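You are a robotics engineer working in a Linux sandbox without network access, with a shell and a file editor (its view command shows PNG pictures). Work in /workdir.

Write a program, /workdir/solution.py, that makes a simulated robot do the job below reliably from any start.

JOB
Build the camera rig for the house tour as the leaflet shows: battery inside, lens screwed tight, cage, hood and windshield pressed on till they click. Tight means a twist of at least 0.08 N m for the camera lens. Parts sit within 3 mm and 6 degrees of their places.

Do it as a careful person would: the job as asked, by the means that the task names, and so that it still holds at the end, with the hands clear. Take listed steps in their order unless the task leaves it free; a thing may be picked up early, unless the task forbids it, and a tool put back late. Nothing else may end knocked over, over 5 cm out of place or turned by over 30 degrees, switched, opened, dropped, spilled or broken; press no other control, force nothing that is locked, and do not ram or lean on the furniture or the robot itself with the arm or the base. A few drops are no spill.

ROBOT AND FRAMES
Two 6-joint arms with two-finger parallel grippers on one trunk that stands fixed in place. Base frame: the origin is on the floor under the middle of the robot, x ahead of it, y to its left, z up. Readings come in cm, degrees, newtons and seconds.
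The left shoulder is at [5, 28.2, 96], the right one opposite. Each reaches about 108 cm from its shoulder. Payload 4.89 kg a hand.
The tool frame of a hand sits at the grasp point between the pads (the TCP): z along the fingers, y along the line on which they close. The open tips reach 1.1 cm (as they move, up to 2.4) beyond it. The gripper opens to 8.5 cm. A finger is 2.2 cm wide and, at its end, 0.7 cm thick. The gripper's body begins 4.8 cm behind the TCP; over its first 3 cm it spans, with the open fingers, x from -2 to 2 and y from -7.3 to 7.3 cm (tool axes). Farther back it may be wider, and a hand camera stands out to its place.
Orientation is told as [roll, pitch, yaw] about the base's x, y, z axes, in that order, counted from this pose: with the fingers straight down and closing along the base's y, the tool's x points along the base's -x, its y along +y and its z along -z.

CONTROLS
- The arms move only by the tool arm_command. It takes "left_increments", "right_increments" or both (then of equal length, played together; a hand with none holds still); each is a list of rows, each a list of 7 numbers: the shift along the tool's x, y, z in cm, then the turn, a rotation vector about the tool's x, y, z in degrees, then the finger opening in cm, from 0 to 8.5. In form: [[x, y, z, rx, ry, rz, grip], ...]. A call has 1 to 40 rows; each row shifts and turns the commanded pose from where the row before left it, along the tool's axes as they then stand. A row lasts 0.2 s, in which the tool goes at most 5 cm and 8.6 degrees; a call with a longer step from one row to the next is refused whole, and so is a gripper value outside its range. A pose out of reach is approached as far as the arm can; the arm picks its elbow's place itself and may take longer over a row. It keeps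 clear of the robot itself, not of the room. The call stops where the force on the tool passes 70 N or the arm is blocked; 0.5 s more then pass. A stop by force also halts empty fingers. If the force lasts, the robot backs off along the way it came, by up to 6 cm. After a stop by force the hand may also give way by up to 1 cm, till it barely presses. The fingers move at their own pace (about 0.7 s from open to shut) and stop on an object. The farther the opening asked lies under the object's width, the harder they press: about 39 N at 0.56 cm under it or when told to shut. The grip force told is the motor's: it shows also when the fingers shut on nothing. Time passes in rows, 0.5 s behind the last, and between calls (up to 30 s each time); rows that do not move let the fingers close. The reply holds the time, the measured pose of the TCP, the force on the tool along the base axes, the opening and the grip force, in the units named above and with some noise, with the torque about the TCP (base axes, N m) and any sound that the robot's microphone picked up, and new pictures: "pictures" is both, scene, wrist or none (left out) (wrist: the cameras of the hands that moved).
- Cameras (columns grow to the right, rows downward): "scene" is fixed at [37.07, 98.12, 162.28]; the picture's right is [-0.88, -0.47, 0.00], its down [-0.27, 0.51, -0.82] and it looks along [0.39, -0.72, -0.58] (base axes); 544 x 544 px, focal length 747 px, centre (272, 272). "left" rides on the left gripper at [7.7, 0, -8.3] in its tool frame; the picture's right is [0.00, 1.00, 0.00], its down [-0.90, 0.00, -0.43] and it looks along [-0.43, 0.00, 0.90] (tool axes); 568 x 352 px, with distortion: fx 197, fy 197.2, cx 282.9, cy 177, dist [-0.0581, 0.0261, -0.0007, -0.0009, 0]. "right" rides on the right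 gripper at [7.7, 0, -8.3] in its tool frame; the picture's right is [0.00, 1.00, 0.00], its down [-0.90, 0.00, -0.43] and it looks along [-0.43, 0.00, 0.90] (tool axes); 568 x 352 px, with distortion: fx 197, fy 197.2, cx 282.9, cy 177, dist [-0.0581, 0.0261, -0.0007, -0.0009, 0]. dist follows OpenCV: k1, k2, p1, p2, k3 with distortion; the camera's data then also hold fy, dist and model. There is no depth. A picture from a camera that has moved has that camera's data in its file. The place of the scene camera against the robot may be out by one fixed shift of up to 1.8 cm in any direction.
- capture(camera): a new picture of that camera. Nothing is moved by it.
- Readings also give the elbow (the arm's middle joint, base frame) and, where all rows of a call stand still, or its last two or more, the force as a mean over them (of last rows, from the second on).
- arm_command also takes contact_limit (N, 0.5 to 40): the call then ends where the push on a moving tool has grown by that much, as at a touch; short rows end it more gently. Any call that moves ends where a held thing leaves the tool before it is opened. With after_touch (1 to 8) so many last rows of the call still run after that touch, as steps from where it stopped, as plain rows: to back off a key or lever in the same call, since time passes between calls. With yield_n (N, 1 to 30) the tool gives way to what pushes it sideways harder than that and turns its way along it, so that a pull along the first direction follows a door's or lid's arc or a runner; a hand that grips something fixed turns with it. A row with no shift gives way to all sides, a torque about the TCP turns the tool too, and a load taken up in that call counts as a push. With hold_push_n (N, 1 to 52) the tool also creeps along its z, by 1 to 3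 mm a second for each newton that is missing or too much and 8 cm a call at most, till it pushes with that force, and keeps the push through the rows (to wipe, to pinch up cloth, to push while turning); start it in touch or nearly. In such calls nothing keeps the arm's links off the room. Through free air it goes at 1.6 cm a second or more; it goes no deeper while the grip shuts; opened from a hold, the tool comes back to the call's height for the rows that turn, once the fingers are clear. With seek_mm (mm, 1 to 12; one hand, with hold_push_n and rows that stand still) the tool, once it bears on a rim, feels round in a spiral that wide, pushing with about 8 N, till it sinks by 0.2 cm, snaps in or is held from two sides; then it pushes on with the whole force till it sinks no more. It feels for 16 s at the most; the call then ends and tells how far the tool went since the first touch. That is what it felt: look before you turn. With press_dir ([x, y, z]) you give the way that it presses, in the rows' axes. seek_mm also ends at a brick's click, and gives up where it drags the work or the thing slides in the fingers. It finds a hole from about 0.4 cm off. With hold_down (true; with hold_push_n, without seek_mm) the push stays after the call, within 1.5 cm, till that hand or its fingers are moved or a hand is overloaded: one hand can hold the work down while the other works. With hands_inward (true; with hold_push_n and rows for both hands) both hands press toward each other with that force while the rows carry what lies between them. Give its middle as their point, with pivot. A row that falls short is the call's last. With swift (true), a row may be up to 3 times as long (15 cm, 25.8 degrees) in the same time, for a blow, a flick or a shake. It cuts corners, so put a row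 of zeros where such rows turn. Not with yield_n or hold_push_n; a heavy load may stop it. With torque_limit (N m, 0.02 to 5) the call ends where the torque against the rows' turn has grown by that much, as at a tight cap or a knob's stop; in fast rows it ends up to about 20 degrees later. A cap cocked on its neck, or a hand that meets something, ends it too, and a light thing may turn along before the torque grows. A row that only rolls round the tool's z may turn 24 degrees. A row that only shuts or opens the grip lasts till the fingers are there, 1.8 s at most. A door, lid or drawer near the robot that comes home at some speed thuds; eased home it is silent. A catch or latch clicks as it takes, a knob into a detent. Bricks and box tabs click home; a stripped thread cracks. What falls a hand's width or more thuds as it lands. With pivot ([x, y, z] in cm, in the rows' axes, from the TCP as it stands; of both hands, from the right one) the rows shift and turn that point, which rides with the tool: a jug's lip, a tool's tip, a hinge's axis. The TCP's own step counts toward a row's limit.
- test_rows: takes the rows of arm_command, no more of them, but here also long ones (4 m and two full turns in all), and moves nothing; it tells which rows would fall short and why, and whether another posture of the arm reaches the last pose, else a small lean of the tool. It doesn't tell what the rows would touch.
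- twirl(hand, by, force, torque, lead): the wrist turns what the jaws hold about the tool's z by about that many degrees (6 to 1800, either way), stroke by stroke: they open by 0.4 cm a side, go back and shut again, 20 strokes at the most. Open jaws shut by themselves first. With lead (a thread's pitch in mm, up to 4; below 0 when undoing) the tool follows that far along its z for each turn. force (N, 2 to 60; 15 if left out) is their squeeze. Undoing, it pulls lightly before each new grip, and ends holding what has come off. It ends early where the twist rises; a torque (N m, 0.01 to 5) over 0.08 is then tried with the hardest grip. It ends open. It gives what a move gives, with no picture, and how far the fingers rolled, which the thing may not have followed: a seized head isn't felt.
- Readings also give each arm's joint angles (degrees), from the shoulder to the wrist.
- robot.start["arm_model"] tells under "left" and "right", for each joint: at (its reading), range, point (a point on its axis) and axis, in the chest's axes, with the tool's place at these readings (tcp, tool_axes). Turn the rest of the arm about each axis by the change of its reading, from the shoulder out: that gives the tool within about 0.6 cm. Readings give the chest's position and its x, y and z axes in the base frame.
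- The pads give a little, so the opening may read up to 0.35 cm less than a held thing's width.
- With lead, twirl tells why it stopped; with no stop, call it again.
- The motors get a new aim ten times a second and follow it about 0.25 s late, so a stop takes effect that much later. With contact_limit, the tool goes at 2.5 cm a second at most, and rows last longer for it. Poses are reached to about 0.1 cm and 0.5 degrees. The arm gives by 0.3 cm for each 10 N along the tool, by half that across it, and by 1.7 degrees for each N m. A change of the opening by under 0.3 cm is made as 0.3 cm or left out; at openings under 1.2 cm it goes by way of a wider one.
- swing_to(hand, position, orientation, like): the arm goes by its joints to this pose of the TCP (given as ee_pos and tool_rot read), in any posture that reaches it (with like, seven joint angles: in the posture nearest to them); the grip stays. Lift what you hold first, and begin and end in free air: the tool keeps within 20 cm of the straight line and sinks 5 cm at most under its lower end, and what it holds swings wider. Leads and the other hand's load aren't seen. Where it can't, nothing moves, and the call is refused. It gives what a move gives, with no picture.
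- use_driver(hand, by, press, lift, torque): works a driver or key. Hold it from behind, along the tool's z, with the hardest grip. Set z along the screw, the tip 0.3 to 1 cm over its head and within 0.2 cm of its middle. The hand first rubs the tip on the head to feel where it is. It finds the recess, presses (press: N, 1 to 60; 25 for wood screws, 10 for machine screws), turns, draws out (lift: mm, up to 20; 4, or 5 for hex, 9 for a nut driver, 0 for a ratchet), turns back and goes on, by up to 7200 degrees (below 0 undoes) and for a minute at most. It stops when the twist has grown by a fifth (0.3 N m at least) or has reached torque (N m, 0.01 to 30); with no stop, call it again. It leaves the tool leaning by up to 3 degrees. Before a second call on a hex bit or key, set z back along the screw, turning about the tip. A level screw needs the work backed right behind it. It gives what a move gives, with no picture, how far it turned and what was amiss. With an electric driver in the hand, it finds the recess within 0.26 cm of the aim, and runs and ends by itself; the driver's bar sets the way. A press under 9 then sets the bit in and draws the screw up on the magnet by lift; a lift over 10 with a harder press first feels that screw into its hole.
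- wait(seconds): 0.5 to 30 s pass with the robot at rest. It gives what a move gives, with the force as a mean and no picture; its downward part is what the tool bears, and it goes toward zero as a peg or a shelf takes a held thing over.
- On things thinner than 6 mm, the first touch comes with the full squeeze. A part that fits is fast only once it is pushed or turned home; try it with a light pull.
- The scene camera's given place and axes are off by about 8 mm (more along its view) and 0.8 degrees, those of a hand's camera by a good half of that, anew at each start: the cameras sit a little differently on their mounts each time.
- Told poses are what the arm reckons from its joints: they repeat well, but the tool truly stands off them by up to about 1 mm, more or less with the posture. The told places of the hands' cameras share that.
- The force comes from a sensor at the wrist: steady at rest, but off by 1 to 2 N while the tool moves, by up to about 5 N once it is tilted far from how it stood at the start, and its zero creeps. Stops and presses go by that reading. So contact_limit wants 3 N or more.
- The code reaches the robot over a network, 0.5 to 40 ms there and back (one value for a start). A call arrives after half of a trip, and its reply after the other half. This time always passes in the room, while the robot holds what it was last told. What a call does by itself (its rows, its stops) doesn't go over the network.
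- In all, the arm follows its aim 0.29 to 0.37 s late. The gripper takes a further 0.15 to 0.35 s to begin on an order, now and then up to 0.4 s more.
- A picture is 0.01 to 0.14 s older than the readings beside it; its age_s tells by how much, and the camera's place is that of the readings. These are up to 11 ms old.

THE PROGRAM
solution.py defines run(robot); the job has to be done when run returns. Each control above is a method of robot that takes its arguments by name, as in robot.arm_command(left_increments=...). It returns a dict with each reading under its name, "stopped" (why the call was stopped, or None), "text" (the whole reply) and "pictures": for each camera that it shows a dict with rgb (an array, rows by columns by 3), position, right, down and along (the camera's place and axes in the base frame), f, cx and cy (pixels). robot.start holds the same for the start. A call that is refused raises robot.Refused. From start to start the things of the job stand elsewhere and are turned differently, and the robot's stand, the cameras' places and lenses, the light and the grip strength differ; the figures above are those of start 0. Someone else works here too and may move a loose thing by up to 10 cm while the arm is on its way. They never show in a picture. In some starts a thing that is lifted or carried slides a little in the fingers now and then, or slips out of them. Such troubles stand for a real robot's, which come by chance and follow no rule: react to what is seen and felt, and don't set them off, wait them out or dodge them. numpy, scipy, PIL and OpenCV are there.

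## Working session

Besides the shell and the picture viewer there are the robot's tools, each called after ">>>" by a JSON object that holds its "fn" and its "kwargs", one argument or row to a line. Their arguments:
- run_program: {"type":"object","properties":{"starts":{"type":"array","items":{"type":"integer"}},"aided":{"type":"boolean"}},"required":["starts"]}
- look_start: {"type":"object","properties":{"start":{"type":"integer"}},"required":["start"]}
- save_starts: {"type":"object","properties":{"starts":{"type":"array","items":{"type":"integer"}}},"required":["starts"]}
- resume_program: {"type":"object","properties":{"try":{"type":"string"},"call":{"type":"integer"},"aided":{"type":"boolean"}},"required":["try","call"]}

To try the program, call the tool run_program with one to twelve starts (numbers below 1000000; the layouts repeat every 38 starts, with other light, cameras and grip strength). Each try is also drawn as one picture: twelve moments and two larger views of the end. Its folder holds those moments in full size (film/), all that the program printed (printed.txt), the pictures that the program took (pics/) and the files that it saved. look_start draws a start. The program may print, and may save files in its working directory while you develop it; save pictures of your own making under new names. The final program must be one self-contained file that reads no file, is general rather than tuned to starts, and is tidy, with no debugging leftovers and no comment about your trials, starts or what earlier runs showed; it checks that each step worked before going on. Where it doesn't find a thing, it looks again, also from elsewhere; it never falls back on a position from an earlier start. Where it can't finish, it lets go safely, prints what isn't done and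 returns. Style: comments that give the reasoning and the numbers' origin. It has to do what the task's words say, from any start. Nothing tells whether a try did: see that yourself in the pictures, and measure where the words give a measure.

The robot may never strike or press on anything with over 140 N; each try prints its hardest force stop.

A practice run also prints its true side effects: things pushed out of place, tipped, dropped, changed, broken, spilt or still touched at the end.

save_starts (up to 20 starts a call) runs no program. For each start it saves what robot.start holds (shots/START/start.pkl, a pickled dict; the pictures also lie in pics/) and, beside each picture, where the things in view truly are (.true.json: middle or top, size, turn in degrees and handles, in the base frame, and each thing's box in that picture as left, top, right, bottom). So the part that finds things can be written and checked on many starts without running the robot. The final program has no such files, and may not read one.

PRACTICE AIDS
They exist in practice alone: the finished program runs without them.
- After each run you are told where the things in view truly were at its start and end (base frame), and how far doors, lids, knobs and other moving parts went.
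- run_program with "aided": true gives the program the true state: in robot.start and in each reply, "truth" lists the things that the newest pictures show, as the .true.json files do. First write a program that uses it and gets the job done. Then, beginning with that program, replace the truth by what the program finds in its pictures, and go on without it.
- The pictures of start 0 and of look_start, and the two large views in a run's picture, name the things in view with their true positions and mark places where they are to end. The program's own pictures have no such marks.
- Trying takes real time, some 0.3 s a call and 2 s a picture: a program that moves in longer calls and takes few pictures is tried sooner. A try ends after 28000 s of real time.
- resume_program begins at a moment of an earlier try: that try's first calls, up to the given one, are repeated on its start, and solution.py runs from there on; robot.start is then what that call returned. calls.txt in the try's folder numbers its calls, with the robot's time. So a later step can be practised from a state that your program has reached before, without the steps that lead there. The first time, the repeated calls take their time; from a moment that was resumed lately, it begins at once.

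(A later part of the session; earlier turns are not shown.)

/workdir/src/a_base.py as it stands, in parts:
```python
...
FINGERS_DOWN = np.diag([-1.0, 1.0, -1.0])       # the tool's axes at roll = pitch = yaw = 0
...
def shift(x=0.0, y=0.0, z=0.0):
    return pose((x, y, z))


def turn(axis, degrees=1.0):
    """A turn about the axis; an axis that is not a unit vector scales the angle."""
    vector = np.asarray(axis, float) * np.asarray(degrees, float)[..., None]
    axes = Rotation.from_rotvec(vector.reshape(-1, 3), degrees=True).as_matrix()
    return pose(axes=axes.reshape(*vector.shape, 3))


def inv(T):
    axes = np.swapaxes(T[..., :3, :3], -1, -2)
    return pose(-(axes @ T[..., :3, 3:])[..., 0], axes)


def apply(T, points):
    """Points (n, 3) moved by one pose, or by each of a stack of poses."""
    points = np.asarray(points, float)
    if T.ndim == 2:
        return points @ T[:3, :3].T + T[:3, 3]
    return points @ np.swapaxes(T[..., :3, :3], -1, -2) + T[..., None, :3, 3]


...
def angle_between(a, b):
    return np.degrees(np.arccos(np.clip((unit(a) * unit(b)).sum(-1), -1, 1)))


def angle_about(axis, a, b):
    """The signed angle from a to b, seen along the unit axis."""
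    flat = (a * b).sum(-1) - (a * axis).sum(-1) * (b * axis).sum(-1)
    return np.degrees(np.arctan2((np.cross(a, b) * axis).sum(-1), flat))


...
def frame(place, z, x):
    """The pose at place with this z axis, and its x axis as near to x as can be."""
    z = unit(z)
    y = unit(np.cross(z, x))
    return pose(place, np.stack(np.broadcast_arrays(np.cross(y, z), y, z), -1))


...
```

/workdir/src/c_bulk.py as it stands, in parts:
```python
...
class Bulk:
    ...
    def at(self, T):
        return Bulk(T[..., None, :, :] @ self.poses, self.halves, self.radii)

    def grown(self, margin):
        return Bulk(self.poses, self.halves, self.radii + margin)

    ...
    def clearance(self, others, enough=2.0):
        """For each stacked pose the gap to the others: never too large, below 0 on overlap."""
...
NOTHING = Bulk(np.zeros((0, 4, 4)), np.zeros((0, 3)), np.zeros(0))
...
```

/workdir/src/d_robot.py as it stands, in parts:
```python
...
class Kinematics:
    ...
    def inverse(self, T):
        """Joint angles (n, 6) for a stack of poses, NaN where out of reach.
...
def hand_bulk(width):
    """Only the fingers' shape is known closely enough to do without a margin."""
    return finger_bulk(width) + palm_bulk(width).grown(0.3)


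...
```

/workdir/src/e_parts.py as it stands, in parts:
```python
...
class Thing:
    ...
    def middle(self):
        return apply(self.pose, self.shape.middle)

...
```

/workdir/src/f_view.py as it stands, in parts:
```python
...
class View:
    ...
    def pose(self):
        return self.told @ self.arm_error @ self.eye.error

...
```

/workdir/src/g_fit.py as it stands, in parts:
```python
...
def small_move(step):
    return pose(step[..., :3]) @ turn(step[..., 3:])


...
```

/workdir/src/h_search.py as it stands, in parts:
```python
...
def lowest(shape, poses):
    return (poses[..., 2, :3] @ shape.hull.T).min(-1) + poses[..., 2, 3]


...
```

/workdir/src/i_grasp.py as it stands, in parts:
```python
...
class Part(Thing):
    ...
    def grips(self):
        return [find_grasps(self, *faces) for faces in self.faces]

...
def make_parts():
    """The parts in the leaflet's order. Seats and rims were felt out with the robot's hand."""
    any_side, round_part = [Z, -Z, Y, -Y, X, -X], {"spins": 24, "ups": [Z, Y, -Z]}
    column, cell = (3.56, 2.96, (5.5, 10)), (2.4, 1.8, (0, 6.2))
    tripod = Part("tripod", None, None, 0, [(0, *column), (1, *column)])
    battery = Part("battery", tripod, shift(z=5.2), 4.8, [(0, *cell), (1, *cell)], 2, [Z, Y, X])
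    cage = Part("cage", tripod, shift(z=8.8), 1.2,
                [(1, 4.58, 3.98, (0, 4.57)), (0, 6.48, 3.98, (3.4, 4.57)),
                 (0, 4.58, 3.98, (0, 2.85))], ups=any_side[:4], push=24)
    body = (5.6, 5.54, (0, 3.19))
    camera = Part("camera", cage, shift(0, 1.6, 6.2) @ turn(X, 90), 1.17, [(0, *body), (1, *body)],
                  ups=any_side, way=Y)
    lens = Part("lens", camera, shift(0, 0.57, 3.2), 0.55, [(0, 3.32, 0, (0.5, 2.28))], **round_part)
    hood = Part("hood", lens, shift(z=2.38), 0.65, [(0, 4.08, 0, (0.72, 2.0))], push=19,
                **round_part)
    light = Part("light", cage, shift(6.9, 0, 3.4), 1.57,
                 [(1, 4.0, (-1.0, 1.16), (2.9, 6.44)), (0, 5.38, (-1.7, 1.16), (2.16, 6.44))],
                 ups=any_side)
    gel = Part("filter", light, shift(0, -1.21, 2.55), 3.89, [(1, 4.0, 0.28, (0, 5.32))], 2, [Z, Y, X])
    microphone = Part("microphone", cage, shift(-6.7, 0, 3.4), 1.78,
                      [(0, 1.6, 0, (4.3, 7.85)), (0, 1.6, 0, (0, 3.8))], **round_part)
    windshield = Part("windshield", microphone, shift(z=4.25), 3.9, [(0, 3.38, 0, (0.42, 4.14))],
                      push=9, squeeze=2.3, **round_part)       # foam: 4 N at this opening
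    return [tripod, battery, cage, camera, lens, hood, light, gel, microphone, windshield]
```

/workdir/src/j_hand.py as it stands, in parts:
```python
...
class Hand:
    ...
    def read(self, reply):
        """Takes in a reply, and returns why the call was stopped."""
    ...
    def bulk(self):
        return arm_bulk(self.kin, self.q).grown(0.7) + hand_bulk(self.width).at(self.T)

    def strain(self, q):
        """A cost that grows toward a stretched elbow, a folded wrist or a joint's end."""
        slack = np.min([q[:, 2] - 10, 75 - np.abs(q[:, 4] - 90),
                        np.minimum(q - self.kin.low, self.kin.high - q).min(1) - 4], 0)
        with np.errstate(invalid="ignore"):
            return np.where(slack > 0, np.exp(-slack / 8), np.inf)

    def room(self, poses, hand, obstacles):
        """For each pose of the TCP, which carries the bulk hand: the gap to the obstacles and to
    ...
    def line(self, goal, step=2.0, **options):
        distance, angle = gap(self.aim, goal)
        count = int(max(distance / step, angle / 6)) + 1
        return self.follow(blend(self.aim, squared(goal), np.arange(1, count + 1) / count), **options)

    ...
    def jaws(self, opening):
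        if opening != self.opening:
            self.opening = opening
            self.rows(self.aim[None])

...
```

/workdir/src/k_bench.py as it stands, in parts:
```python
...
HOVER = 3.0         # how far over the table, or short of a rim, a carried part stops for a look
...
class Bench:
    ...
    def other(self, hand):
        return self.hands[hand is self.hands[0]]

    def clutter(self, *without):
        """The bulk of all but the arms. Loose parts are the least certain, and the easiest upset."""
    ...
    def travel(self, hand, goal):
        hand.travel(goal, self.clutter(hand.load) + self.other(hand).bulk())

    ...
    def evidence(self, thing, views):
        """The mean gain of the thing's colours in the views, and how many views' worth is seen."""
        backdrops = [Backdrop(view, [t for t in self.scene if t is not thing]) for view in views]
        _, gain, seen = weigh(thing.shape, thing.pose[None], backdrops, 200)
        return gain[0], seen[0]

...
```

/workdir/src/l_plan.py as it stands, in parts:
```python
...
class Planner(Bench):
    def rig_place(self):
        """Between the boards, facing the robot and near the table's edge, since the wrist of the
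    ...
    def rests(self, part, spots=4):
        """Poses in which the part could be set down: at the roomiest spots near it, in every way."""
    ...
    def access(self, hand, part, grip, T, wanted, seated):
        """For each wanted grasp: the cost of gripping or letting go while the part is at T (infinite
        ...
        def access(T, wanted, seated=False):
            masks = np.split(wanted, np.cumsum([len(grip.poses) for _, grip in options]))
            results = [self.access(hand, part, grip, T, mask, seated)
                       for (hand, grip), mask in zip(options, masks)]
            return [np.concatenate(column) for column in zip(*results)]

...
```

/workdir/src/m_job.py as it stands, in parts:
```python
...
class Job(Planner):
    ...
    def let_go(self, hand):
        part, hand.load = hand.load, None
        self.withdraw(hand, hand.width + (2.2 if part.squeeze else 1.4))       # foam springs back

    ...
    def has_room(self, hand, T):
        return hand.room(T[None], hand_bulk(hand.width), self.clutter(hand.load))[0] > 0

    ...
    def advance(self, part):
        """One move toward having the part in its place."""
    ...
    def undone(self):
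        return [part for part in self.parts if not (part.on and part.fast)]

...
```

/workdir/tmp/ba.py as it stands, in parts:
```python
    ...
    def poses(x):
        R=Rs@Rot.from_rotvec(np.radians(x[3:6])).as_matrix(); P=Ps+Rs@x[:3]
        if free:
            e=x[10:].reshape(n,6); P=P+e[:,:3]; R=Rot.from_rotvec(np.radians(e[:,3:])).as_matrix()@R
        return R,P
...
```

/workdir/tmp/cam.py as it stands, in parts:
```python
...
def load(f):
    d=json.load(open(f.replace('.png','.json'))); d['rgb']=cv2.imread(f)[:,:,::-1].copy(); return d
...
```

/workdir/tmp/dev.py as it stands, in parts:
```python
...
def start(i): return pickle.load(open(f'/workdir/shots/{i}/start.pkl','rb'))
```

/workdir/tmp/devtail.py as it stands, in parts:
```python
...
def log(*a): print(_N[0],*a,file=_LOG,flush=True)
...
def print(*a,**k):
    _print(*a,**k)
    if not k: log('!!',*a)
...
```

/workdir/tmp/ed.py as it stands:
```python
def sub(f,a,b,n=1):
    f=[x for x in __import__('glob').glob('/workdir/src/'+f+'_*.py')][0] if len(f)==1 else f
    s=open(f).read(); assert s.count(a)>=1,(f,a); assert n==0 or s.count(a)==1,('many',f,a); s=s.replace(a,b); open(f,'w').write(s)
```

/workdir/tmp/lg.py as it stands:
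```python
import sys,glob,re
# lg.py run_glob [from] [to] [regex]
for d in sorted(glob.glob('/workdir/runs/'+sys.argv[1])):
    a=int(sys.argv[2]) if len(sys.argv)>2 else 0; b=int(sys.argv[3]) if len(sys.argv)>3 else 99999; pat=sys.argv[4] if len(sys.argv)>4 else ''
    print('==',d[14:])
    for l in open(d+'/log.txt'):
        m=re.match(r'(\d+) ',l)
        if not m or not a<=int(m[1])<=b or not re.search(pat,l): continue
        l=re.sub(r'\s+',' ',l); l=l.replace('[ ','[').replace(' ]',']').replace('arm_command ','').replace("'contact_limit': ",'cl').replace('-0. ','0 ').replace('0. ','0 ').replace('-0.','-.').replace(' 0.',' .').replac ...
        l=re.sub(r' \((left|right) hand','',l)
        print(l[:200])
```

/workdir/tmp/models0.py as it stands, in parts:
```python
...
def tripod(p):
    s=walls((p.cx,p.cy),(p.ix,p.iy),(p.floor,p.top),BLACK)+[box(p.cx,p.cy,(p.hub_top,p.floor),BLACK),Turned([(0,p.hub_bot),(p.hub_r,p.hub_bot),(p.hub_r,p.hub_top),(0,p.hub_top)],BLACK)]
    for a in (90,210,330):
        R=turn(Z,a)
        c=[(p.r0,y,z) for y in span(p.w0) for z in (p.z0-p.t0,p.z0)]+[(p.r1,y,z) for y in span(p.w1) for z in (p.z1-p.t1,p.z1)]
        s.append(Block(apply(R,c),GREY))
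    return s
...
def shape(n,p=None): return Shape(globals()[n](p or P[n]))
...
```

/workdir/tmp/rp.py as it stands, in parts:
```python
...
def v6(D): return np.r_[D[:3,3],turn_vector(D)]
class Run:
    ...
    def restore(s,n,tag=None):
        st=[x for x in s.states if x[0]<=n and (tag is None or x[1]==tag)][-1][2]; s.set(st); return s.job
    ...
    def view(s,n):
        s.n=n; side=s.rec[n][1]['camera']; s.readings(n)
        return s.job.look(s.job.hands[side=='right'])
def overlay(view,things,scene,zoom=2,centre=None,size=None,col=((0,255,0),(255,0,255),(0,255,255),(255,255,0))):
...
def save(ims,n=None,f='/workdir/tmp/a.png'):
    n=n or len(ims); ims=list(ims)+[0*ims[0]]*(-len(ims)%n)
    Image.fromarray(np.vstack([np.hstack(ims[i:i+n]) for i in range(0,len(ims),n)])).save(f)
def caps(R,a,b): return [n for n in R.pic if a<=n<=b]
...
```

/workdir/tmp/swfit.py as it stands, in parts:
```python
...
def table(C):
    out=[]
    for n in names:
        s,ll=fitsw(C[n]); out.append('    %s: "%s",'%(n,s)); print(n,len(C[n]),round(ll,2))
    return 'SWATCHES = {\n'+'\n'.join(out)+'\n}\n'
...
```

```bash
cd /workdir && python tmp/lg.py '032_start7' 330 9999 '!!|plan|SEATED|left the tool|find' | cut -c1-150; python tmp/lg.py '032_start18' 0 150 '!!|load|left the tool|find' | cut -c1-150; python tmp/lg.py '032_start5' 0 9999 '!!|plan|left the tool' | cut -c1-150; python tmp/lg.py '032_start4' 0 9999 '!!|plan|left the tool' | cut -c1-150
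```

```text
== 032_start7
340 SEATED battery 
340 SEATED cage 
340 SEATED camera [.02 .09 -.1 1.18 -.1 .48] .74 g0.9 
340 SEATED lens 
340 SEATED hood 
340 SEATED light [.04 .05 -.06 .11 .12 .19] .76 g0.4 
340 SEATED filter [-.08 .12 -.13 .56 .02 .32] .88 g0.6 
340 SEATED microphone [-.04 -.02 -.05 .25 .54 .] .74 g0.9 
340 UNSEATED windshield [-.1 .14 3.52 -.85 -.66 -.] .28 g-2.9 
340 find windshield .64 [87.54 12.79 75.49] [.01 1. .01] 
340 plan windshield left w3.4 lean 14 final 890s 
348 > l {} [.5, .0, 1.3] [row 1): the held thing left the tool; the commanded pose is now the measured one] 
349 plan windshield left held final 910s 
362 SEATED windshield [0 .05 .02 -.16 .2 .] .73 g1.1 
383 SEATED battery 
383 SEATED cage 
383 SEATED camera [-.02 .08 -.1 1.24 .26 .19] .77 g0.9 
383 SEATED lens 
383 SEATED hood 
383 SEATED light [.03 .04 -.06 .12 .11 .28] .79 g0.3 
383 SEATED filter [-.1 .08 -.13 .16 .16 .29] .84 g0.6 
383 UNSEATED microphone [-.1 -.01 1.72 -1.48 1.52 .] .69 g-.7 
383 UNSEATED windshield 
383 !! Looking again, since the microphone does not sit as it should. 
427 SEATED battery 
427 SEATED cage 
427 SEATED camera [-.01 .09 -.1 1.38 -.02 .41] .75 g1.0 
427 SEATED lens 
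427 SEATED hood 
427 SEATED light [.03 .06 -.04 .22 .09 .28] .75 g0.3 
427 SEATED filter [-.09 .07 -.12 .03 .08 .3] .83 g0.6 
427 UNSEATED microphone [-.07 .1 1.77 1.36 1.93 .] .69 g-.8 
427 find microphone .48 [61.88 61.99 78.41] [-.52 .19 -.83] 
427 !! Looking again, since the microphone is not found. 
467 SEATED battery 
467 SEATED cage 
467 SEATED camera [-.03 .09 -.09 1.18 .3 .34] .72 g0.9 
467 SEATED lens 
467 SEATED hood 
467 SEATED light [.03 .06 -.06 .26 .1 .42] .77 g0.3 
467 SEATED filter [-.06 .09 -.12 .24 -.14 .37] .83 g0.6 
467 SEATED microphone [-.03 .09 -.05 1. -.13 .] .74 g0.7 
467 SEATED windshield 
478 SEATED battery 
478 SEATED cage 
478 SEATED camera [-.01 .08 -.1 1.18 -.03 .33] .77 g0.9 
478 SEATED lens 
478 SEATED hood 
478 SEATED light [.04 .05 -.05 .18 .1 .28] .77 g0.3 
478 SEATED filter [-.06 .02 -.13 -.57 -.1 .32] .86 g0.7 
478 UNSEATED microphone [-.03 .03 1.81 .37 .48 -.] .59 g-.4 
478 UNSEATED windshield 
478 !! Looking again, since the microphone does not sit as it should. 
523 SEATED battery 
523 SEATED cage 
523 SEATED camera [-.03 .08 -.09 1.16 .22 .4] .71 g1.0 
523 SEATED lens 
523 SEATED hood 
523 SEATED light [.04 .06 -.05 .18 0 .34] .76 g0.3 
523 SEATED filter [-.08 .1 -.12 .33 .08 .33] .86 g0.7 
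523 UNSEATED microphone [-.01 .06 1.8 -.32 -.06 .] .62 g-.4 
523 find microphone .48 [60.92 -60.15 79.19] [.06 .12 .99] 
523 !! Giving up, since the microphone is not found. 
524 !! Not done: microphone, windshield 
524 !! calls 524 1276s cpu 220s 
== 032_start18
30 find leaflet .91 [109.86 .57 87.3] [0 0 1.] 
30 find left board .81 [83.31 30.64 75.] [0 0 1.] 
30 find right board .86 [78.88 -24.81 75.19] [0 0 1.] 
30 find tripod .82 [67.84 4.09 79.2] [0 0 1.] 
30 find cage .75 [95.75 34.61 77.27] [0 .01 1.] 
30 find camera .83 [67.53 26.27 76.24] [.15 .01 .99] 
30 find light .86 [70.46 -4.96 76.61] [-1. 0 .01] 
30 find windshield .82 [95.7 -18.9 76.56] [0 0 1.] 
30 find battery .91 [92.97 19.72 77.78] [-.01 0 1.] 
30 find filter .73 [71.79 -32.49 77.34] [-.01 -.06 1.] 
30 find microphone .83 [94.84 -29.05 77.9] [0 0 1.] 
30 find lens .73 [66.39 -37.7 75.88] [.09 .29 .95] 
30 find hood .71 [88.82 -31.39 75.66] [0 0 1.] 
42 load [-.06 0 -.05 0 .02 -.01] .80 
61 load [.11 -.06 .18 -.04 -1.14 .36] .88 host [.18 -.03 .11 0 .02 -.88] .17 rel [-2.21 -2.36 7.82 .17 -1.23 4.61] 
62 !! Looking again, since the battery and the tripod are not seen as they should be. 
81 find tripod .89 [76.85 8.32 79.2] [0 0 1.] 
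88 load [.06 0 -.21 0 .31 .] .83 
106 load [0 .04 .13 1.03 .22 .22] .81 host [.01 -.03 -.09 -.06 .03 .05] .87 rel [-.06 -.04 8.15 1.11 .14 .33] 
109 load [.05 -.04 -.05 -.15 .14 .04] .78 host [0 0 0 -.02 0 .02] .86 rel [.02 0 5.27 -.12 .09 -.14] 
134 load [-.07 -.08 .15 .39 .76 -.01] .78 host [-.03 .01 .01 0 -.01 -.15] .86 rel [.06 -.17 4.31 .21 .29 .2] 
137 load [-.01 -.04 -.06 -.44 .09 .03] .81 host [-.04 .01 .01 0 -.01 -.1] .78 rel [.07 -.08 1.53 -.33 -.32 .21] 
== 032_start5
32 plan tripod right w3.0 lean 0 final 171s 
40 plan tripod right held final 200s 
47 plan battery left w1.8 lean 0 final 211s 
58 plan battery left held final 223s 
59 > l {} [.3, .6, -.3] [heard: thud, row 9): the held thing left the tool; the commanded pose is now the measured one] 
60 !! Looking again, since the battery has slipped out of the left hand. 
103 plan battery left w1.8 lean 0 (rest, array([66.45, 35.82, 75.2]), array([1., ., .])) 308s 
112 plan battery left held (rest, array([66.45, 35.82, 75.2]), array([1., ., .])) 341s 
119 plan battery left w1.8 lean 60 final 353s 
126 plan battery left held final 361s 
141 plan cage left w4.0 lean 0 final 404s 
152 plan cage left held final 428s 
168 plan camera right w5.6 lean 20 final 473s 
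182 plan camera right held final 497s 
198 plan lens right w3.3 lean 14 (rest, array([75.5, -20 , 74.]), array([., ., 1.])) 546s 
210 plan lens right held (rest, array([75.5, -20 , 74.]), array([., ., 1.])) 593s 
217 plan lens right w3.3 lean 0 final 623s 
225 plan lens right held final 633s 
253 plan hood right w4.1 lean 1 final 767s 
264 plan hood right held final 781s 
287 plan light right w2.2 lean 0 final 827s 
298 plan light right held final 843s 
312 plan filter right w0.3 lean 3 final 873s 
323 plan filter right held final 892s 
324 > r {} [.2, -.4, -.6] [heard: thud, row 15): the held thing left the tool; the commanded pose is now the measured one] 
325 !! Looking again, since the filter has slipped out of the right hand. 
374 !! Looking again, since no grasp brings the filter to its place. 
417 !! Looking again, since no grasp brings the filter to its place. 
458 !! Giving up, since no grasp brings the filter to its place. 
461 !! Not done: filter, microphone, windshield 
461 !! calls 461 1149s cpu 224s 
== 032_start4
33 plan tripod left w3.0 lean 0 final 174s 
44 plan tripod left held final 209s 
52 plan battery right w1.8 lean 29 final 220s 
65 plan battery right held final 235s 
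80 plan cage left w4.0 lean 0 final 269s 
91 plan cage left held final 290s 
108 plan camera left w5.6 lean 31 final 328s 
119 plan camera left held final 346s 
132 plan lens right w3.3 lean 12 (rest, array([89., -50., 74.]), array([., ., 1.])) 385s 
143 plan lens right held (rest, array([89., -50., 74.]), array([., ., 1.])) 420s 
151 plan lens right w3.3 lean 0 final 446s 
159 plan lens right held final 454s 
185 plan hood right w4.1 lean 1 final 613s 
196 plan hood right held final 631s 
218 plan light right w2.2 lean 0 final 681s 
224 !! Looking again, since the microphone is no longer where it was. 
270 plan light right w2.2 lean 0 final 766s 
278 plan light right held final 779s 
294 plan filter right w0.3 lean 4 final 814s 
303 plan filter right held final 827s 
318 plan microphone right w1.6 lean 46 final 860s 
327 plan microphone right held final 875s 
365 plan windshield right w3.4 lean 30 final 938s 
378 plan windshield right held final 954s 
417 !! Done. 
417 !! calls 417 1041s cpu 172s 
```

```bash
cd /workdir && cat tmp/dry.py; cat tmp/dev.py; python tmp/lg.py '032_start18' 180 260 '!!|plan|find'; cat > tmp/t41.py <<'E'
exec(open('/workdir/tmp/rp.py').read())
R=Run('032_start18'); J=R.restore(9999,'advance')
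P=J.parts[6]; print(v6(P.pose),P.pose[2,:3],v6(J.tripod.pose))
goal=P.host.pose@P.seat
for h in J.hands:
    for g in P.grips:
        a=J.access(h,P,g,P.pose,np.ones(len(g.poses),bool),False)[0]; b=J.access(h,P,g,goal,np.ones(len(g.poses),bool),True)[0]
        print(h.side,g.width,len(a),np.isfinite(a).sum(),np.isfinite(b).sum(),np.isfinite(a+b).sum())
        print('  here',np.unique(g.poses[np.isfinite(a),:3,2].round(2),axis=0).tolist()); print('  there',np.unique(g.poses[np.isfinite(b),:3,2].round(2),axis=0).tolist())
rs=J.rests(P); print(len(rs),np.unique(np.array([apply(r,P.shape.middle)[:2] for r in rs]).round(1),axis=0))
E
python tmp/t41.py
```

```text
from dev import *
import dev, traceback
class Fake:
    class Refused(Exception): pass
    def __init__(s,i): s.start=start(i); s.hands={}; s.calls=0; s.rows=0
    def reply(s,h,T,w):
        r={'stopped':None,'text':''}; q=h.kin.inverse(T)[0]; assert not np.isnan(q).any()
        r[h.side+'_ee_pos']=T[:3,3]; r[h.side+'_tool_rot']=Rotation.from_matrix(T[:3,:3]@FINGERS_DOWN).as_euler('xyz',degrees=True)
        r[h.side+'_joint angles']=np.insert(q,2,0); r[h.side+'_width']=w; r[h.side+'_contact_force']=[0,0,0]; return r
    def arm_command(s,**k):
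        side='left' if 'left_increments' in k else 'right'; h=s.hands[side]; T=h.T; s.calls+=1
        for r in k[side+'_increments']:
            r=np.array(r); assert np.linalg.norm(r[:3])<=5 and (np.linalg.norm(r[3:6])<=8.6 or abs(r[5])<=24),r; T=T@small_move(r[:6]); s.rows+=1
        return s.reply(h,T,max(r[6],getattr(h,'stop',0)))
GR={}
class Dry(Job):
    def __init__(s,i,P=None):
        s.robot=Fake(i); Job.__init__(s,s.robot); s.robot.hands={h.side:h for h in s.hands}; s.log=[]
        P=P or pickle.load(open(f'/workdir/tmp/res/{i}.pkl','rb'))[1]
        for t in [s.table,s.leaflet,*s.boards,*s.parts]: t.pose=P[t.name]
        for p in s.parts: p.grips=GR.setdefault(p.name,GR.get(p.name) or p.grips)
    def look(s,h): return None
    def confirm(s,*a): pass
    def check_for_moves(s,*a): pass
    def measure_load(s,*a): pass
    def measure(s,*a): pass
    def is_seated(s,*a): return True
    def close_on(s,hand,part,T,width,squeeze=0): hand.line(T); hand.stop=width; hand.jaws(squeeze); hand.stop=width
    def let_go(s,hand): hand.stop=0; Job.let_go(s,hand)
    def insert(s,hand,part,over):
        assert s.can_seat(hand,part,over(.25)); hand.line(over(0)); part.fast=not part.squeeze
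        o=s.other(hand)
        if part is s.lens:
            R=hand.T@turn(Z,np.arange(0,360,15)); s.log.append('[roll %.1f]'%hand_bulk(4.2).at(R).clearance(s.clutter(part,s.camera)+o.bulk(),5).min())
        s.log.append('%s@%.0f'%(part.name[:3],angle_between(hand.grasp[:3,2],-part.way))+'/%.1f'%hand.room(hand.T[None],hand_bulk(hand.width),s.clutter(part)+o.bulk())[0])
        return True
    def put_down(s,hand,part,T):
        s.travel(hand,shift(z=HOVER)@T@hand.grasp); hand.line(T@hand.grasp); s.let_go(hand); part.pose=T
        s.log.append('DOWN(%s %s %.0f,%.0f up%s yaw%.0f)'%(hand.side[0],part.name[:3],*T[:2,3],T[2,:3].round().astype(int),angle_about(Z,X,T[:3,0])))
dev.fit=lambda v,f,*a,**k:{t:1 for x in f for t in x.things}
if __name__=='__main__':
  for i in map(int,sys.argv[1:]):
    j=Dry(i); t0=time.time(); n=0
    try:
        while j.undone() and n<40:
            p=j.undone()[0]; n+=1
            if p.on: p.fast=True; j.hands[0].stop=j.hands[1].stop=0
            try: j.advance(p)
            except Trouble as e:
                if 'click' not in str(e): raise
                p.fast=True
    except Trouble as e: j.log.append('TROUBLE %s: %s'%(p.name,e))
    except Exception: j.log.append(traceback.format_exc()[-900:])
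    print(i,'%.0fs'%(time.time()-t0),j.robot.calls,j.robot.rows,' '.join(j.log),flush=True)
import sys,glob,pickle,json,time
for _f in sorted(glob.glob('/workdir/src/[a-z]_*.py')):
    exec(compile(open(_f).read(),_f,'exec'))
np.set_printoptions(precision=2,suppress=True,linewidth=170)
def start(i): return pickle.load(open(f'/workdir/shots/{i}/start.pkl','rb'))
== 032_start18
185 plan lens right held final 471s 
210 plan hood right w4.1 lean 0 final 608s 
221 plan hood right held final 620s 
243 !! Looking again, since no grasp brings the light to its place. 
[ 71.5   -8.04  76.59 -85.66  56.42  86.69] [-1.    0.    0.01] [ 75.4    7.47  74.    -0.07  -0.01 -69.33]
left 2.16 32 0 16 0
  here []
  there [[0.0, 0.0, -1.0], [0.26, 0.0, -0.97], [0.5, 0.0, -0.87], [0.71, 0.0, -0.71], [0.87, 0.0, -0.5], [0.97, 0.0, -0.26]]
left 5.38 202 0 0 0
  here []
  there []
right 2.16 32 0 22 0
  here []
  there [[-0.97, 0.0, -0.26], [-0.87, 0.0, -0.5], [-0.71, 0.0, -0.71], [-0.5, 0.0, -0.87], [-0.26, 0.0, -0.97], [0.0, 0.0, -1.0], [0.26, 0.0, -0.97], [0.5, 0.0, -0.87]]
right 5.38 202 0 0 0
  here []
  there []
288 [[ 77.  -18.5]
 [ 77.   32.5]
 [ 84.5  25. ]
 [ 89.   -6.5]]
```

```bash
cd /workdir && cat > tmp/t41.py <<'E'
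exec(open('/workdir/tmp/rp.py').read())
R=Run('032_start18'); J=R.restore(9999,'advance')
P=J.parts[6]; g=P.grips[0]; h=J.hands[1]
poses=P.pose@g.poses; lean=angle_between(poses[:,:3,2],-Z); k=np.flatnonzero(lean<50)
print(lean[k]); print(h.strain(h.kin.inverse(poses[k])))
for t in J.scene:
    if t is not P:
        r=h.room(poses[k],g.bulk,t.bulk.at(t.pose))
        if r.min()<1: print(t.name,t.middle,r)
E
python tmp/t41.py
```

```text
[14.47 14.47 29.47 29.47 29.47 29.47 44.47 44.47 44.47 44.47]
[0.   0.   0.   0.   0.   0.   0.02 0.02 0.02 0.02]
table [100.13   2.6   72.5 ] [1.09 1.09 0.9  0.81 0.9  0.81 0.82 0.75 0.82 0.75]
tripod [77.27  8.18 79.2 ] [1.4  1.4  1.11 1.11 1.11 1.11 0.93 0.88 0.93 0.88]
cage [75.41  7.48 85.39] [0.69 0.69 0.58 0.58 0.58 0.58 0.62 0.62 0.62 0.62]
lens [72.51  6.39 89.57] [0.52 0.52 0.5  0.48 0.5  0.48 0.97 0.98 0.97 0.98]
hood [70.75  5.73 89.57] [-0.88 -0.88 -0.92 -0.94 -0.92 -0.94 -0.49 -0.49 -0.49 -0.49]
```

```bash
cd /workdir && ls tmp/res | wc -l && cat > tmp/dry.py <<'E'
from dev import *
import dev, traceback, os
class Fake:
    class Refused(Exception): pass
    def __init__(s,i): s.start=start(i); s.hands={}; s.calls=0; s.rows=0
    def reply(s,h,T,w):
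        r={'stopped':None,'text':''}; q=h.kin.inverse(T)[0]; assert not np.isnan(q).any()
        r[h.side+'_ee_pos']=T[:3,3]; r[h.side+'_tool_rot']=Rotation.from_matrix(T[:3,:3]@FINGERS_DOWN).as_euler('xyz',degrees=True)
        r[h.side+'_joint angles']=np.insert(q,2,0); r[h.side+'_width']=w; r[h.side+'_contact_force']=[0,0,0]; return r
    def arm_command(s,**k):
        side='left' if 'left_increments' in k else 'right'; h=s.hands[side]; T=h.aim; s.calls+=1
        for r in k[side+'_increments']:
            r=np.array(r); assert np.linalg.norm(r[:3])<=5 and (np.linalg.norm(r[3:6])<=8.6 or abs(r[5])<=24),r; T=T@small_move(r[:6]); s.rows+=1
        return s.reply(h,T,max(r[6],getattr(h,'stop',0)))
GR={}
def find_grasps(part,*a,f=dev.find_grasps):
    key=(part.name,a)
    if key not in GR: GR[key]=f(part,*a)
    return GR[key]
dev.find_grasps=find_grasps
class Dry(Job):
    def __init__(s,i,P=None):
        s.robot=Fake(i); Job.__init__(s,s.robot); s.robot.hands={h.side:h for h in s.hands}; s.log=[]
        P=P or pickle.load(open(f'/workdir/tmp/res/{i}.pkl','rb'))[1]
        for t in [s.table,s.leaflet,*s.boards,*s.parts]: t.pose=P[t.name]
    def look(s,h): return None
    def confirm(s,*a): pass
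    def check_for_moves(s,*a): pass
    def measure_load(s,*a): pass
    def measure(s,*a): pass
    def follow_rig(s,*a): pass
    def check_seat(s,p,*a): p.pose=p.home
    def push(s,*a): return True
    def close_on(s,hand,part,T,width,*a,**k): hand.line(T); hand.stop=width; hand.jaws(0); hand.stop=width
    def withdraw(s,hand,o): hand.stop=0; Job.withdraw(s,hand,o)
    def insert(s,hand,part,over):
        h=[h for h in np.arange(.25,part.rim,.1) if s.has_room(hand,over(h))]
        hand.line(over(h[0] if h[0]>.3 else 0)); part.on=True; part.fast=not part.squeeze
        o=s.other(hand)
        if part is s.lens:
            R=hand.T@turn(Z,np.arange(0,360,15)); s.log.append('[roll %.1f]'%hand_bulk(4.2).at(R).clearance(s.clutter(part,s.camera)+o.bulk(),5).min())
        s.log.append('%s@%.0f'%(part.name[:3],angle_between(hand.grasp[:3,2],-part.way))+('^%.1f'%h[0] if h[0]>.3 else ''))
    def put_down(s,hand,part,T):
        s.travel(hand,shift(z=HOVER)@T@hand.grasp); hand.line(T@hand.grasp); s.let_go(hand); part.pose=T
        s.log.append('DOWN(%s %s %.0f,%.0f up%s yaw%.0f)'%(hand.side[0],part.name[:3],*T[:2,3],T[2,:3].round().astype(int),angle_about(Z,X,T[:3,0])))
    def play(j,until=None):
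        n=0
        try:
            while j.undone() and n<40 and j.undone()[0] is not until:
                p=j.undone()[0]; n+=1; j.advance(p)
        except Trouble as e: j.log.append('TROUBLE %s: %s'%(p.name,e)); return False
        except Exception: j.log.append(traceback.format_exc()[-900:]); return False
        return n<40
if __name__=='__main__':
  for i in map(int,sys.argv[1:]):
    j=Dry(i); t0=time.time(); j.play()
    print(i,'%.0fs'%(time.time()-t0),j.robot.calls,' '.join(j.log),flush=True)
E
cd tmp && (OMP_NUM_THREADS=1 python dry.py $(seq 0 18) > d0.txt 2>&1 & OMP_NUM_THREADS=1 python dry.py $(seq 19 37) > d1.txt 2>&1; wait); cat d0.txt d1.txt | cut -c1-330
```

```text
24
0 65s 134 DOWN(l tri 81,0 up[0 0 1] yaw-90) bat@0 cag@0 cam@30 DOWN(r len 71,20 up[0 0 1] yaw90) [roll 0.5] len@0 hoo@30 lig@0 fil@0 mic@15 win@15
1 38s 132 DOWN(r tri 81,0 up[0 0 1] yaw-90) bat@0 cag@0 cam@60 [roll 0.5] len@0 hoo@0 lig@15 fil@0 DOWN(r mic 76,-33 up[0 1 0] yaw165) mic@75 win@15
2 44s 134 DOWN(r tri 76,-2 up[0 0 1] yaw-90) bat@0 cag@15 cam@45 [roll 0.5] len@0 hoo@0 lig@0 fil@0 DOWN(r mic 89,-12 up[0 1 0] yaw-15) mic@75 win@0
3 40s 130 DOWN(l tri 80,10 up[0 0 1] yaw-90) bat@0 cag@0 cam@60 [roll 0.5] len@0 hoo@0 DOWN(r lig 80,-39 up[0 0 1] yaw-30) lig@0 fil@0 mic@15 win@30
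4 51s 138 DOWN(l tri 81,0 up[0 0 1] yaw-90) DOWN(l bat 72,14 up[0 0 1] yaw180) bat@0 cag@0 cam@60 DOWN(r len 89,-50 up[0 0 1] yaw-45) [roll 0.5] len@0 hoo@0 lig@0 fil@0 mic@15 win@30
5 44s 135 DOWN(r tri 76,-1 up[0 0 1] yaw-90) bat@0 cag@0 cam@75 DOWN(r len 76,-20 up[0 0 1] yaw60) [roll 0.5] len@0 hoo@0 lig@0 fil@0 mic@0 win@75
6 12s 126 DOWN(l tri 76,4 up[0 0 1] yaw-90) bat@0 cag@0 cam@60 [roll 0.7] len@0 hoo@0 lig@15 fil@0 mic@15 win@0
7 12s 126 DOWN(l tri 76,5 up[0 0 1] yaw-90) bat@0 cag@15 cam@75 [roll 0.7] len@0 hoo@0 lig@0 fil@0 mic@0 win@0
8 10s 122 DOWN(l tri 82,3 up[0 0 1] yaw-86) bat@0 cag@0 cam@30 [roll 0.5] len@0 hoo@0 lig@0 fil@0 mic@15 win@15
9 11s 125 DOWN(r tri 76,0 up[0 0 1] yaw-90) bat@0 cag@0 cam@60 [roll 0.5] len@0 hoo@0 lig@0 fil@0 mic@0 win@15
10 10s 125 DOWN(r tri 76,0 up[0 0 1] yaw-90) bat@15 cag@0 cam@30 [roll 0.5] len@0 hoo@0 lig@0 fil@0 mic@0 win@0
11 11s 126 DOWN(r tri 81,0 up[0 0 1] yaw-90) bat@45 cag@30 cam@30 [roll 0.5] len@0 hoo@0 lig@15 fil@0 mic@15 win@75
12 61s 138 DOWN(l tri 81,2 up[0 0 1] yaw-90) bat@15 cag@0 cam@60 DOWN(r len 79,-47 up[0 0 1] yaw30) [roll 0.5] len@0 hoo@0 DOWN(r lig 75,-46 up[0 0 1] yaw120) lig@0 fil@0 mic@15 win@30
13 19s 42 DOWN(l tri 76,10 up[0 0 1] yaw-90) bat@60 cag@0 cam@60 TROUBLE lens: no grasp brings the lens to its place
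14 39s 133 DOWN(l tri 76,0 up[0 0 1] yaw-90) bat@45 cag@0 cam@60 [roll 0.5] len@0 hoo@0 DOWN(r lig 78,-48 up[0 0 1] yaw60) lig@0 fil@0 mic@0 win@0
15 10s 122 DOWN(l tri 80,4 up[0 0 1] yaw-90) bat@0 cag@0 cam@60 [roll 0.5] len@0 hoo@15 lig@0 fil@0 mic@30 win@15
16 11s 125 DOWN(l tri 76,5 up[0 0 1] yaw-90) bat@60 cag@0 cam@30 [roll 0.5] len@0 hoo@0 lig@0 fil@0 mic@15 win@75
17 51s 145 DOWN(l tri 76,1 up[0 0 1] yaw-90) bat@0 DOWN(r cag 72,-47 up[0 0 1] yaw180) cag@0 DOWN(l cam 89,50 up[0 0 1] yaw60) cam@30 [roll 0.5] len@0 hoo@0 lig@0 fil@0 mic@0 win@15
18 22s 72 DOWN(l tri 72,13 up[0 0 1] yaw-75) bat@0 cag@15 cam@60 [roll 0.5] len@0 hoo@0 TROUBLE light: no grasp brings the light to its place
19 34s 42 DOWN(l tri 76,8 up[0 0 1] yaw-90) bat@0 cag@0 cam@75 TROUBLE lens: no grasp brings the lens to its place
20 22s 125 DOWN(r tri 76,1 up[0 0 1] yaw-90) bat@0 cag@0 cam@60 [roll 0.5] len@0 hoo@0 lig@0 fil@0 mic@0 win@15
21 7s 48 DOWN(l tri 70,4 up[0 0 1] yaw-105) bat@0 cag@0 cam@60 TROUBLE lens: the right arm finds no free way
22 43s 132 DOWN(l tri 76,9 up[0 0 1] yaw-90) bat@0 cag@0 cam@60 [roll 0.5] len@0 hoo@0 lig@0 fil@0 DOWN(r mic 88,-42 up[0 1 0] yaw15) mic@75 win@75
23 11s 124 DOWN(r tri 81,0 up[0 0 1] yaw-90) bat@15 cag@0 cam@60 [roll 0.5] len@0 hoo@0 lig@0 fil@0 mic@15 win@15
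Traceback (most recent call last):
  File "/workdir/tmp/dry.py", line 56, in <module>
    j=Dry(i); t0=time.time(); j.play()
  File "/workdir/tmp/dry.py", line 24, in __init__
    P=P or pickle.load(open(f'/workdir/tmp/res/{i}.pkl','rb'))[1]
                       ~~~~^^^^^^^^^^^^^^^^^^^^^^^^^^^^^^^^^^
FileNotFoundError: [Errno 2] No such file or directory: '/workdir/tmp/res/24.pkl'
```

```bash
cd /workdir/tmp && cat > t42.py <<'E'
from dry import *
for i in (13,19):
    J=Dry(i); J.play(J.lens); P=J.lens
    print(i,J.log,P.middle,P.pose[2,:3],'edge',J.table.middle[0]-40,v6(J.tripod.pose) if 0 else J.tripod.pose[:3,3])
    for t in J.scene: print('  ',t.name,t.middle,end='')
    print()
    goal=P.host.pose@P.seat; g=P.grips[0]
    for h in J.hands:
        a=J.access(h,P,g,P.pose,np.ones(len(g.poses),bool),False)[0]; b=J.access(h,P,g,goal,np.ones(len(g.poses),bool),True)[0]
        print(h.side,g.width,len(a),np.isfinite(a).sum(),np.isfinite(b).sum(),np.isfinite(a+b).sum())
        print('  here',np.unique(g.poses[np.isfinite(a),:3,2].round(2),axis=0).tolist())
        poses=((P.pose@P.symmetries)[:,None]@g.poses).reshape(-1,4,4); poses=poses[angle_between(poses[:,:3,2],-Z)<60]
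        print('  reach',np.isfinite(h.strain(h.kin.inverse(poses))).sum(),len(poses))
        for t in J.scene:
            if t is not P:
                r=h.room(poses,g.bulk,t.bulk.grown(.3*(t not in J.boards+[J.table])).at(t.pose))
                if (r[np.isfinite(r)]<.1).any(): print('   ',t.name,(r>.1).sum())
E
python t42.py
```

```text
13 ['DOWN(l tri 76,10 up[0 0 1] yaw-90)', 'bat@60', 'cag@0', 'cam@60'] [88.68 -9.82 76.18] [ 0.01 -0.03  1.  ] edge 60.131703360642405 [76.13 10.   74.  ]
   table [100.13   7.7   72.5 ]   leaflet [108.29  -1.57  87.3 ]   left board [82.73 38.45 74.99]   right board [ 79.36 -22.69  75.19]   tripod [78.13 10.   79.2 ]   battery [76.13 10.   82.3 ]   cage [76.13 10.   85.39]   camera [75.88 10.   89.02]   lens [88.68 -9.82 76.18]   hood [ 68.99 -32.25  75.79]   light [ 91.36 -22.61  77.92]   filter [ 73.54 -31.31  77.36]   microphone [ 70.37 -23.11  78.85]   windshield [67.97 -7.66 75.64]
left 3.32 160 15 4 0
  here [[0.0, -0.5, -0.87], [0.0, -0.26, -0.97], [0.0, 0.26, -0.97], [0.0, 0.5, -0.87]]
  reach 482 1872
    table 479
    right board 342
    tripod 364
    battery 336
    cage 127
    camera 39
    windshield 470
right 3.32 160 52 0 0
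  here [[0.0, -0.71, -0.71], [0.0, -0.5, -0.87], [0.0, -0.26, -0.97], [0.0, -0.0, -1.0], [0.0, 0.26, -0.97], [0.0, 0.5, -0.87], [0.0, 0.71, -0.71]]
  reach 1103 1872
    table 1070
    right board 766
    cage 1040
    camera 1051
    hood 1070
    light 965
    filter 1076
    microphone 998
19 ['DOWN(l tri 76,8 up[0 0 1] yaw-90)', 'bat@0', 'cag@0', 'cam@75'] [ 70.55 -34.88  76.15] [ 0.   -0.01  1.  ] edge 60.18417068364977 [76.18  8.   74.  ]
   table [100.18   2.54  72.51]   leaflet [109.3    5.49  87.31]   left board [79.32 30.5  74.98]   right board [ 81.16 -25.27  75.18]   tripod [78.18  8.   79.2 ]   battery [76.18  8.   82.3 ]   cage [76.18  8.   85.39]   camera [75.93  8.   89.02]   lens [ 70.55 -34.88  76.15]   hood [ 92.72 -13.42  75.59]   light [ 65.97 -28.    77.09]   filter [ 74.15 -32.78  77.32]   microphone [ 86.4  -14.62  78.83]   windshield [66.9  -8.98 75.67]
left 3.32 160 0 4 0
  here []
  reach 307 1872
    right board 90
    cage 229
    camera 255
    light 18
    filter 119
right 3.32 160 38 0 0
  here [[0.0, -0.87, -0.5], [0.0, -0.71, -0.71], [0.0, -0.5, -0.87], [0.0, -0.26, -0.97], [0.0, -0.0, -1.0], [0.0, 0.26, -0.97], [0.0, 0.71, -0.71], [0.0, 0.87, -0.5]]
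  reach 1778 1872
    table 1751
    right board 602
    light 1003
    filter 516
```

```bash
cd /workdir && cat > tmp/e1.py <<'E'
exec(open('/workdir/tmp/ed.py').read())
sub('i','''                 [(1, 4.0, (-1.0, 1.16), (2.9, 6.44)), (0, 5.38, (-1.7, 1.16), (2.16, 6.44))],
''','''                 [(1, 4.0, (-1.0, 1.16), (2.9, 6.44)), (0, 5.38, (-1.7, 1.16), (2.16, 6.44))]
                 + [(1, rail, (-1.7, 1.16), (2.16, 6.44)) for rail in ((2.04, 2.69), (-2.69, -2.04))],
''')
E
python tmp/e1.py; cd tmp; cat > t43.py <<'E'
from dry import *
def dropped(i,k,seed):
    rng=np.random.default_rng([i,k,seed]); J=Dry(i); J.tripod.pose=J.rig_place(); J.tripod.on=J.tripod.fast=True
    for p in J.parts[1:k]: p.pose=p.host.pose@p.seat; p.on=p.fast=True
    P=J.parts[k]
    for _ in range(500):
        s=rng.uniform(0,1.05); xy=P.middle[:2]*(1-s)+J.tripod.pose[:2,3]*s+rng.normal(0,4,2)
        ups=[u for u in P.ups if not (P.name=='filter' and abs(u[1])<.5)]
        up=ups[rng.integers(len(ups))]
        if P.name in('microphone','windshield','battery') and up[2] and rng.random()<.8: continue
        T=turn(Z,rng.uniform(0,360))@inv(frame((0,0,0),up,Y if up[0] else X)); T=pose(np.r_[xy,0]-apply(T,P.shape.middle)*[1,1,0])@T
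        on=[b for b in J.boards if (np.abs(apply(inv(b.pose),np.r_[xy,74])[:2])<b.shape.high[:2]).all()]
        T[2,3]+=(74.8 if on else 74)-lowest(P.shape,T)+.02
        if xy[0]>J.table.middle[0]-38 and P.bulk.at(T[None]).clearance(sum((t.bulk.at(t.pose) for t in J.scene if t is not P),NOTHING))[0]>-.05: P.pose=T; return J,P
if __name__=='__main__':
  for k in range(1,10):
    bad=[];n=0
    for i in range(24):
      if i==21: continue
      for seed in range(2):
        J,P=dropped(i,k,seed); n+=1
        ok=any(np.isfinite(J.access(h,P,g,P.pose,np.ones(len(g.poses),bool),False)[0]).any() for h in J.hands for g in P.grips)
        if not ok:
            near=min((P.bulk.at(P.pose[None]).clearance(t.bulk.at(t.pose),9)[0],t.name) for t in J.scene if t not in (P,J.table) and not(t in J.boards and P.middle[2]-74>0 and lowest(P.shape,P.pose)>74.5))
            bad.append('%d.%d:%s%.1f/r%.0f'%(i,seed,near[1][:4],near[0],np.linalg.norm((P.middle-J.tripod.pose[:3,3])[:2])))
    print(P.name,len(bad),'/',n,*bad[:14],flush=True)
E
time python t43.py
```

```text
battery 6 / 46 9.1:trip0.4/r5 12.1:cage0.4/r39 18.0:trip0.1/r6 18.1:cage2.3/r22 19.1:trip0.4/r10 22.1:trip-0.0/r6
cage 0 / 46
camera 5 / 46 3.1:trip0.1/r5 10.1:trip3.4/r10 11.0:trip1.7/r9 12.1:trip1.3/r7 22.1:trip0.9/r8
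lens 3 / 46 0.0:wind1.0/r21 1.1:trip1.5/r8 4.0:wind1.0/r23
hood 2 / 46 8.1:trip0.9/r8 23.1:trip0.6/r7
light 4 / 46 3.1:trip1.2/r8 4.1:trip0.7/r7 11.1:micr0.0/r27 22.0:trip1.1/r8
filter 46 / 46 0.0:trip0.6/r6 0.1:wind1.7/r30 1.0:wind4.5/r20 1.1:trip0.4/r10 2.0:batt9.0/r27 2.1:righ0.6/r17 3.0:trip1.2/r11 3.1:micr6.1/r24 4.0:trip1.6/r8 4.1:trip1.4/r8 5.0:micr5.3/r24 5.1:micr7.3/r23 6.0:wind4.3/r17 6.1:trip1.3/r7
microphone 2 / 46 17.1:trip1.4/r7 22.0:trip0.7/r8
windshield 5 / 46 3.0:trip0.1/r5 3.1:righ0.3/r30 4.1:trip2.1/r10 5.0:trip0.8/r8 10.1:trip1.3/r8
real	2m40.657s
user	2m41.575s
sys	0m1.752s
```

```bash
cd /workdir && python tmp/lg.py '032_start4' 0 9999 'find (mic|cam)|confirm' | cut -c1-150; cat > tmp/t41.py <<'E'
exec(open('/workdir/tmp/rp.py').read())
R=Run('032_start7')
for n in list(range(343,362)):
    name,k,c=R.rec[n]
    if name!='capture': print(n,{a:(len(b),b[-1][6]) if 'incr' in a else b for a,b in k.items()},c['left_width'],c['left_gripper_force'],c['left_ee_pos'],c['stopped'])
R=Run('032_start5')
for n in list(range(320,327)):
    name,k,c=R.rec[n]
    if name!='capture': print(n,{a:(len(b),b[-1][6]) if 'incr' in a else b for a,b in k.items()},c['right_width'],c['right_gripper_force'],c['right_ee_pos'],c['stopped'])
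E
python tmp/t41.py
```

```text
== 032_start4
33 find camera .78 [70.09 38.91 76.32] [.13 -.01 .99] 
33 find microphone .82 [95.98 -26.13 78.72] [0 0 1.] 
39 confirm [.06 .1 -.01 -.02 .03 .06] .74 
60 confirm [-.02 .08 -.08 .47 -.02 .14] .95 
86 confirm [.06 0 .01 -.4 -.05 -.07] .78 
114 confirm [-.08 .11 -.03 -1.58 .03 -1.33] .87 
138 confirm [.08 0 .08 -.4 .63 -.38] .87 
154 confirm [.18 -.11 .07 -.21 1.28 -.53] .78 
191 confirm [.1 .07 .06 .59 -.45 -5.66] .8 
270 find microphone .86 [94.17 -29.2 77.13] [.03 1. .01] 
273 confirm [.12 0 .01 .02 .18 -.02] .82 
298 confirm [.13 -.05 -.07 .92 .07 .98] .79 
322 confirm [-.06 .03 -.04 .24 .66 -.02] .86 
373 confirm [-.07 0 .07 -.02 -.36 .17] .59 
343 {'left_increments': (28, 4.779999999999999)} 4.83 0.1 [86.27, 11.11, 84.02] None
345 {'left_increments': (1, 4.779999999999999)} 4.83 0.0 [86.42, 11.47, 82.49] None
346 {'left_increments': (10, 4.779999999999999), 'contact_limit': 6} 4.83 0.1 [87.17, 12.41, 77.74] None
347 {'left_increments': (4, 4.779999999999999), 'contact_limit': 6} 4.83 0.1 [87.25, 12.47, 77.17] None
348 {'left_increments': (1, 2.3)} 3.12 16.0 [87.24, 12.47, 77.19] stopped in row 1 (left hand): the held thing left the tool; the commanded pose is now the measured one
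349 {'left_increments': (5, 2.3), 'contact_limit': 15} 2.37 3.5 [87.23, 12.45, 80.19] None
350 {'left_increments': (34, 2.3)} 2.37 3.8 [74.88, 11.48, 100.44] None
351 {'right_increments': (27, 8.5)} 2.37 4.1 [74.88, 11.46, 100.44] None
354 {'left_increments': (1, 2.3)} 2.37 4.0 [75.19, 11.47, 98.48] None
357 {'left_increments': (1, 2.3)} 2.37 4.0 [75.22, 11.37, 98.47] None
358 {'left_increments': (8, 2.3), 'contact_limit': 4} 2.37 4.3 [75.24, 11.42, 97.95] stopped in row 8 (left hand): the force on the tool changed by as much as was asked; the commanded pose now lies on the row's line, as far along as the tool got
359 {'left_increments': (1, 4.57)} 4.59 0.0 [75.24, 11.42, 97.94] None
360 {'left_increments': (8, 4.57), 'contact_limit': 8} 4.59 0.1 [68.57, 10.22, 99.66] None
320 {'right_increments': (10, 1.68), 'contact_limit': 6} 1.68 0.1 [73.57, -42.86, 81.92] None
321 {'right_increments': (3, 1.68), 'contact_limit': 6} 1.68 0.1 [73.68, -42.88, 81.4] None
322 {'right_increments': (1, 0.0)} 0.28 35.8 [73.69, -42.88, 81.39] None
323 {'right_increments': (5, 0.0), 'contact_limit': 15} 0.28 35.9 [73.66, -42.88, 84.36] None
324 {'right_increments': (36, 0.0)} 0.0 33.0 [74.22, -32.95, 102.22] stopped in row 15 (right hand): the held thing left the tool; the commanded pose is now the measured one
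325 {'right_increments': (5, 0.0), 'contact_limit': 8} 0.0 32.9 [74.18, -32.92, 107.2] None
326 {'right_increments': (10, 0.0)} 0.0 32.9 [51.99, -51.95, 103.96] None
```

```bash
cd /workdir && cat > tmp/t41.py <<'E'
exec(open('/workdir/tmp/rp.py').read())
R=Run('032_start4'); ims=[]
for n in caps(R,100,226):
    J=R.restore(n); v=R.view(n); m=J.parts[8]
    if m.pose is None: continue
    g,s=J.evidence(m,[v])
    if s>0.3:
        print(n,'%.1f %.1f'%(g,s),v.pose[:3,3]); im=overlay(v,[m],J.scene,2,m.middle,240); cv2.putText(im,str(n),(3,20),0,.7,(255,255,255),2); ims.append(im)
save(ims[:15],5)
E
python tmp/t41.py; python tmp/lg.py '032_start4' 130 160
```

```text
122 2.0 0.8 [68.25 -0.   93.97]
125 2.5 0.7 [68.23 -0.45 91.44]
131 1.7 0.8 [62.1  -0.53 93.03]
138 2.5 1.0 [ 90.46 -23.99  90.49]
162 -2.1 0.9 [ 74.11  -0.01 106.48]
170 -2.0 1.0 [73.98 -0.04 99.55]
184 -2.3 0.9 [ 74.05   0.04 106.5 ]
185 -0.7 0.3 [61.2   4.84 84.2 ]
201 -2.1 0.9 [ 74.01  -0.02 106.42]
208 -2.0 1.0 [74.04  0.08 99.5 ]
217 -2.3 1.0 [ 74.49   0.31 106.6 ]
224 -1.6 1.0 [ 83.2  -21.34  94.84]
== 032_start4
132 SEATED camera [.04 .07 0 .2 -.68 -.12] .80 g0.5 
132 plan lens right w3.3 lean 12 (rest, array([89., -50., 74.]), array([., ., 1.])) 385s 
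138 confirm [.08 0 .08 -.4 .63 -.38] .87 
142 closed lens 3.23 
143 plan lens right held (rest, array([89., -50., 74.]), array([., ., 1.])) 420s 
146 load [-.17 -.05 .1 -.01 .02 -.] .82 
148 > r {cl3.5} [1.7, -1.3, .4] [row 9] 
151 plan lens right w3.3 lean 0 final 446s 
154 confirm [.18 -.11 .07 -.21 1.28 -.53] .78 
158 closed lens 3.28 
159 plan lens right held final 454s 
```

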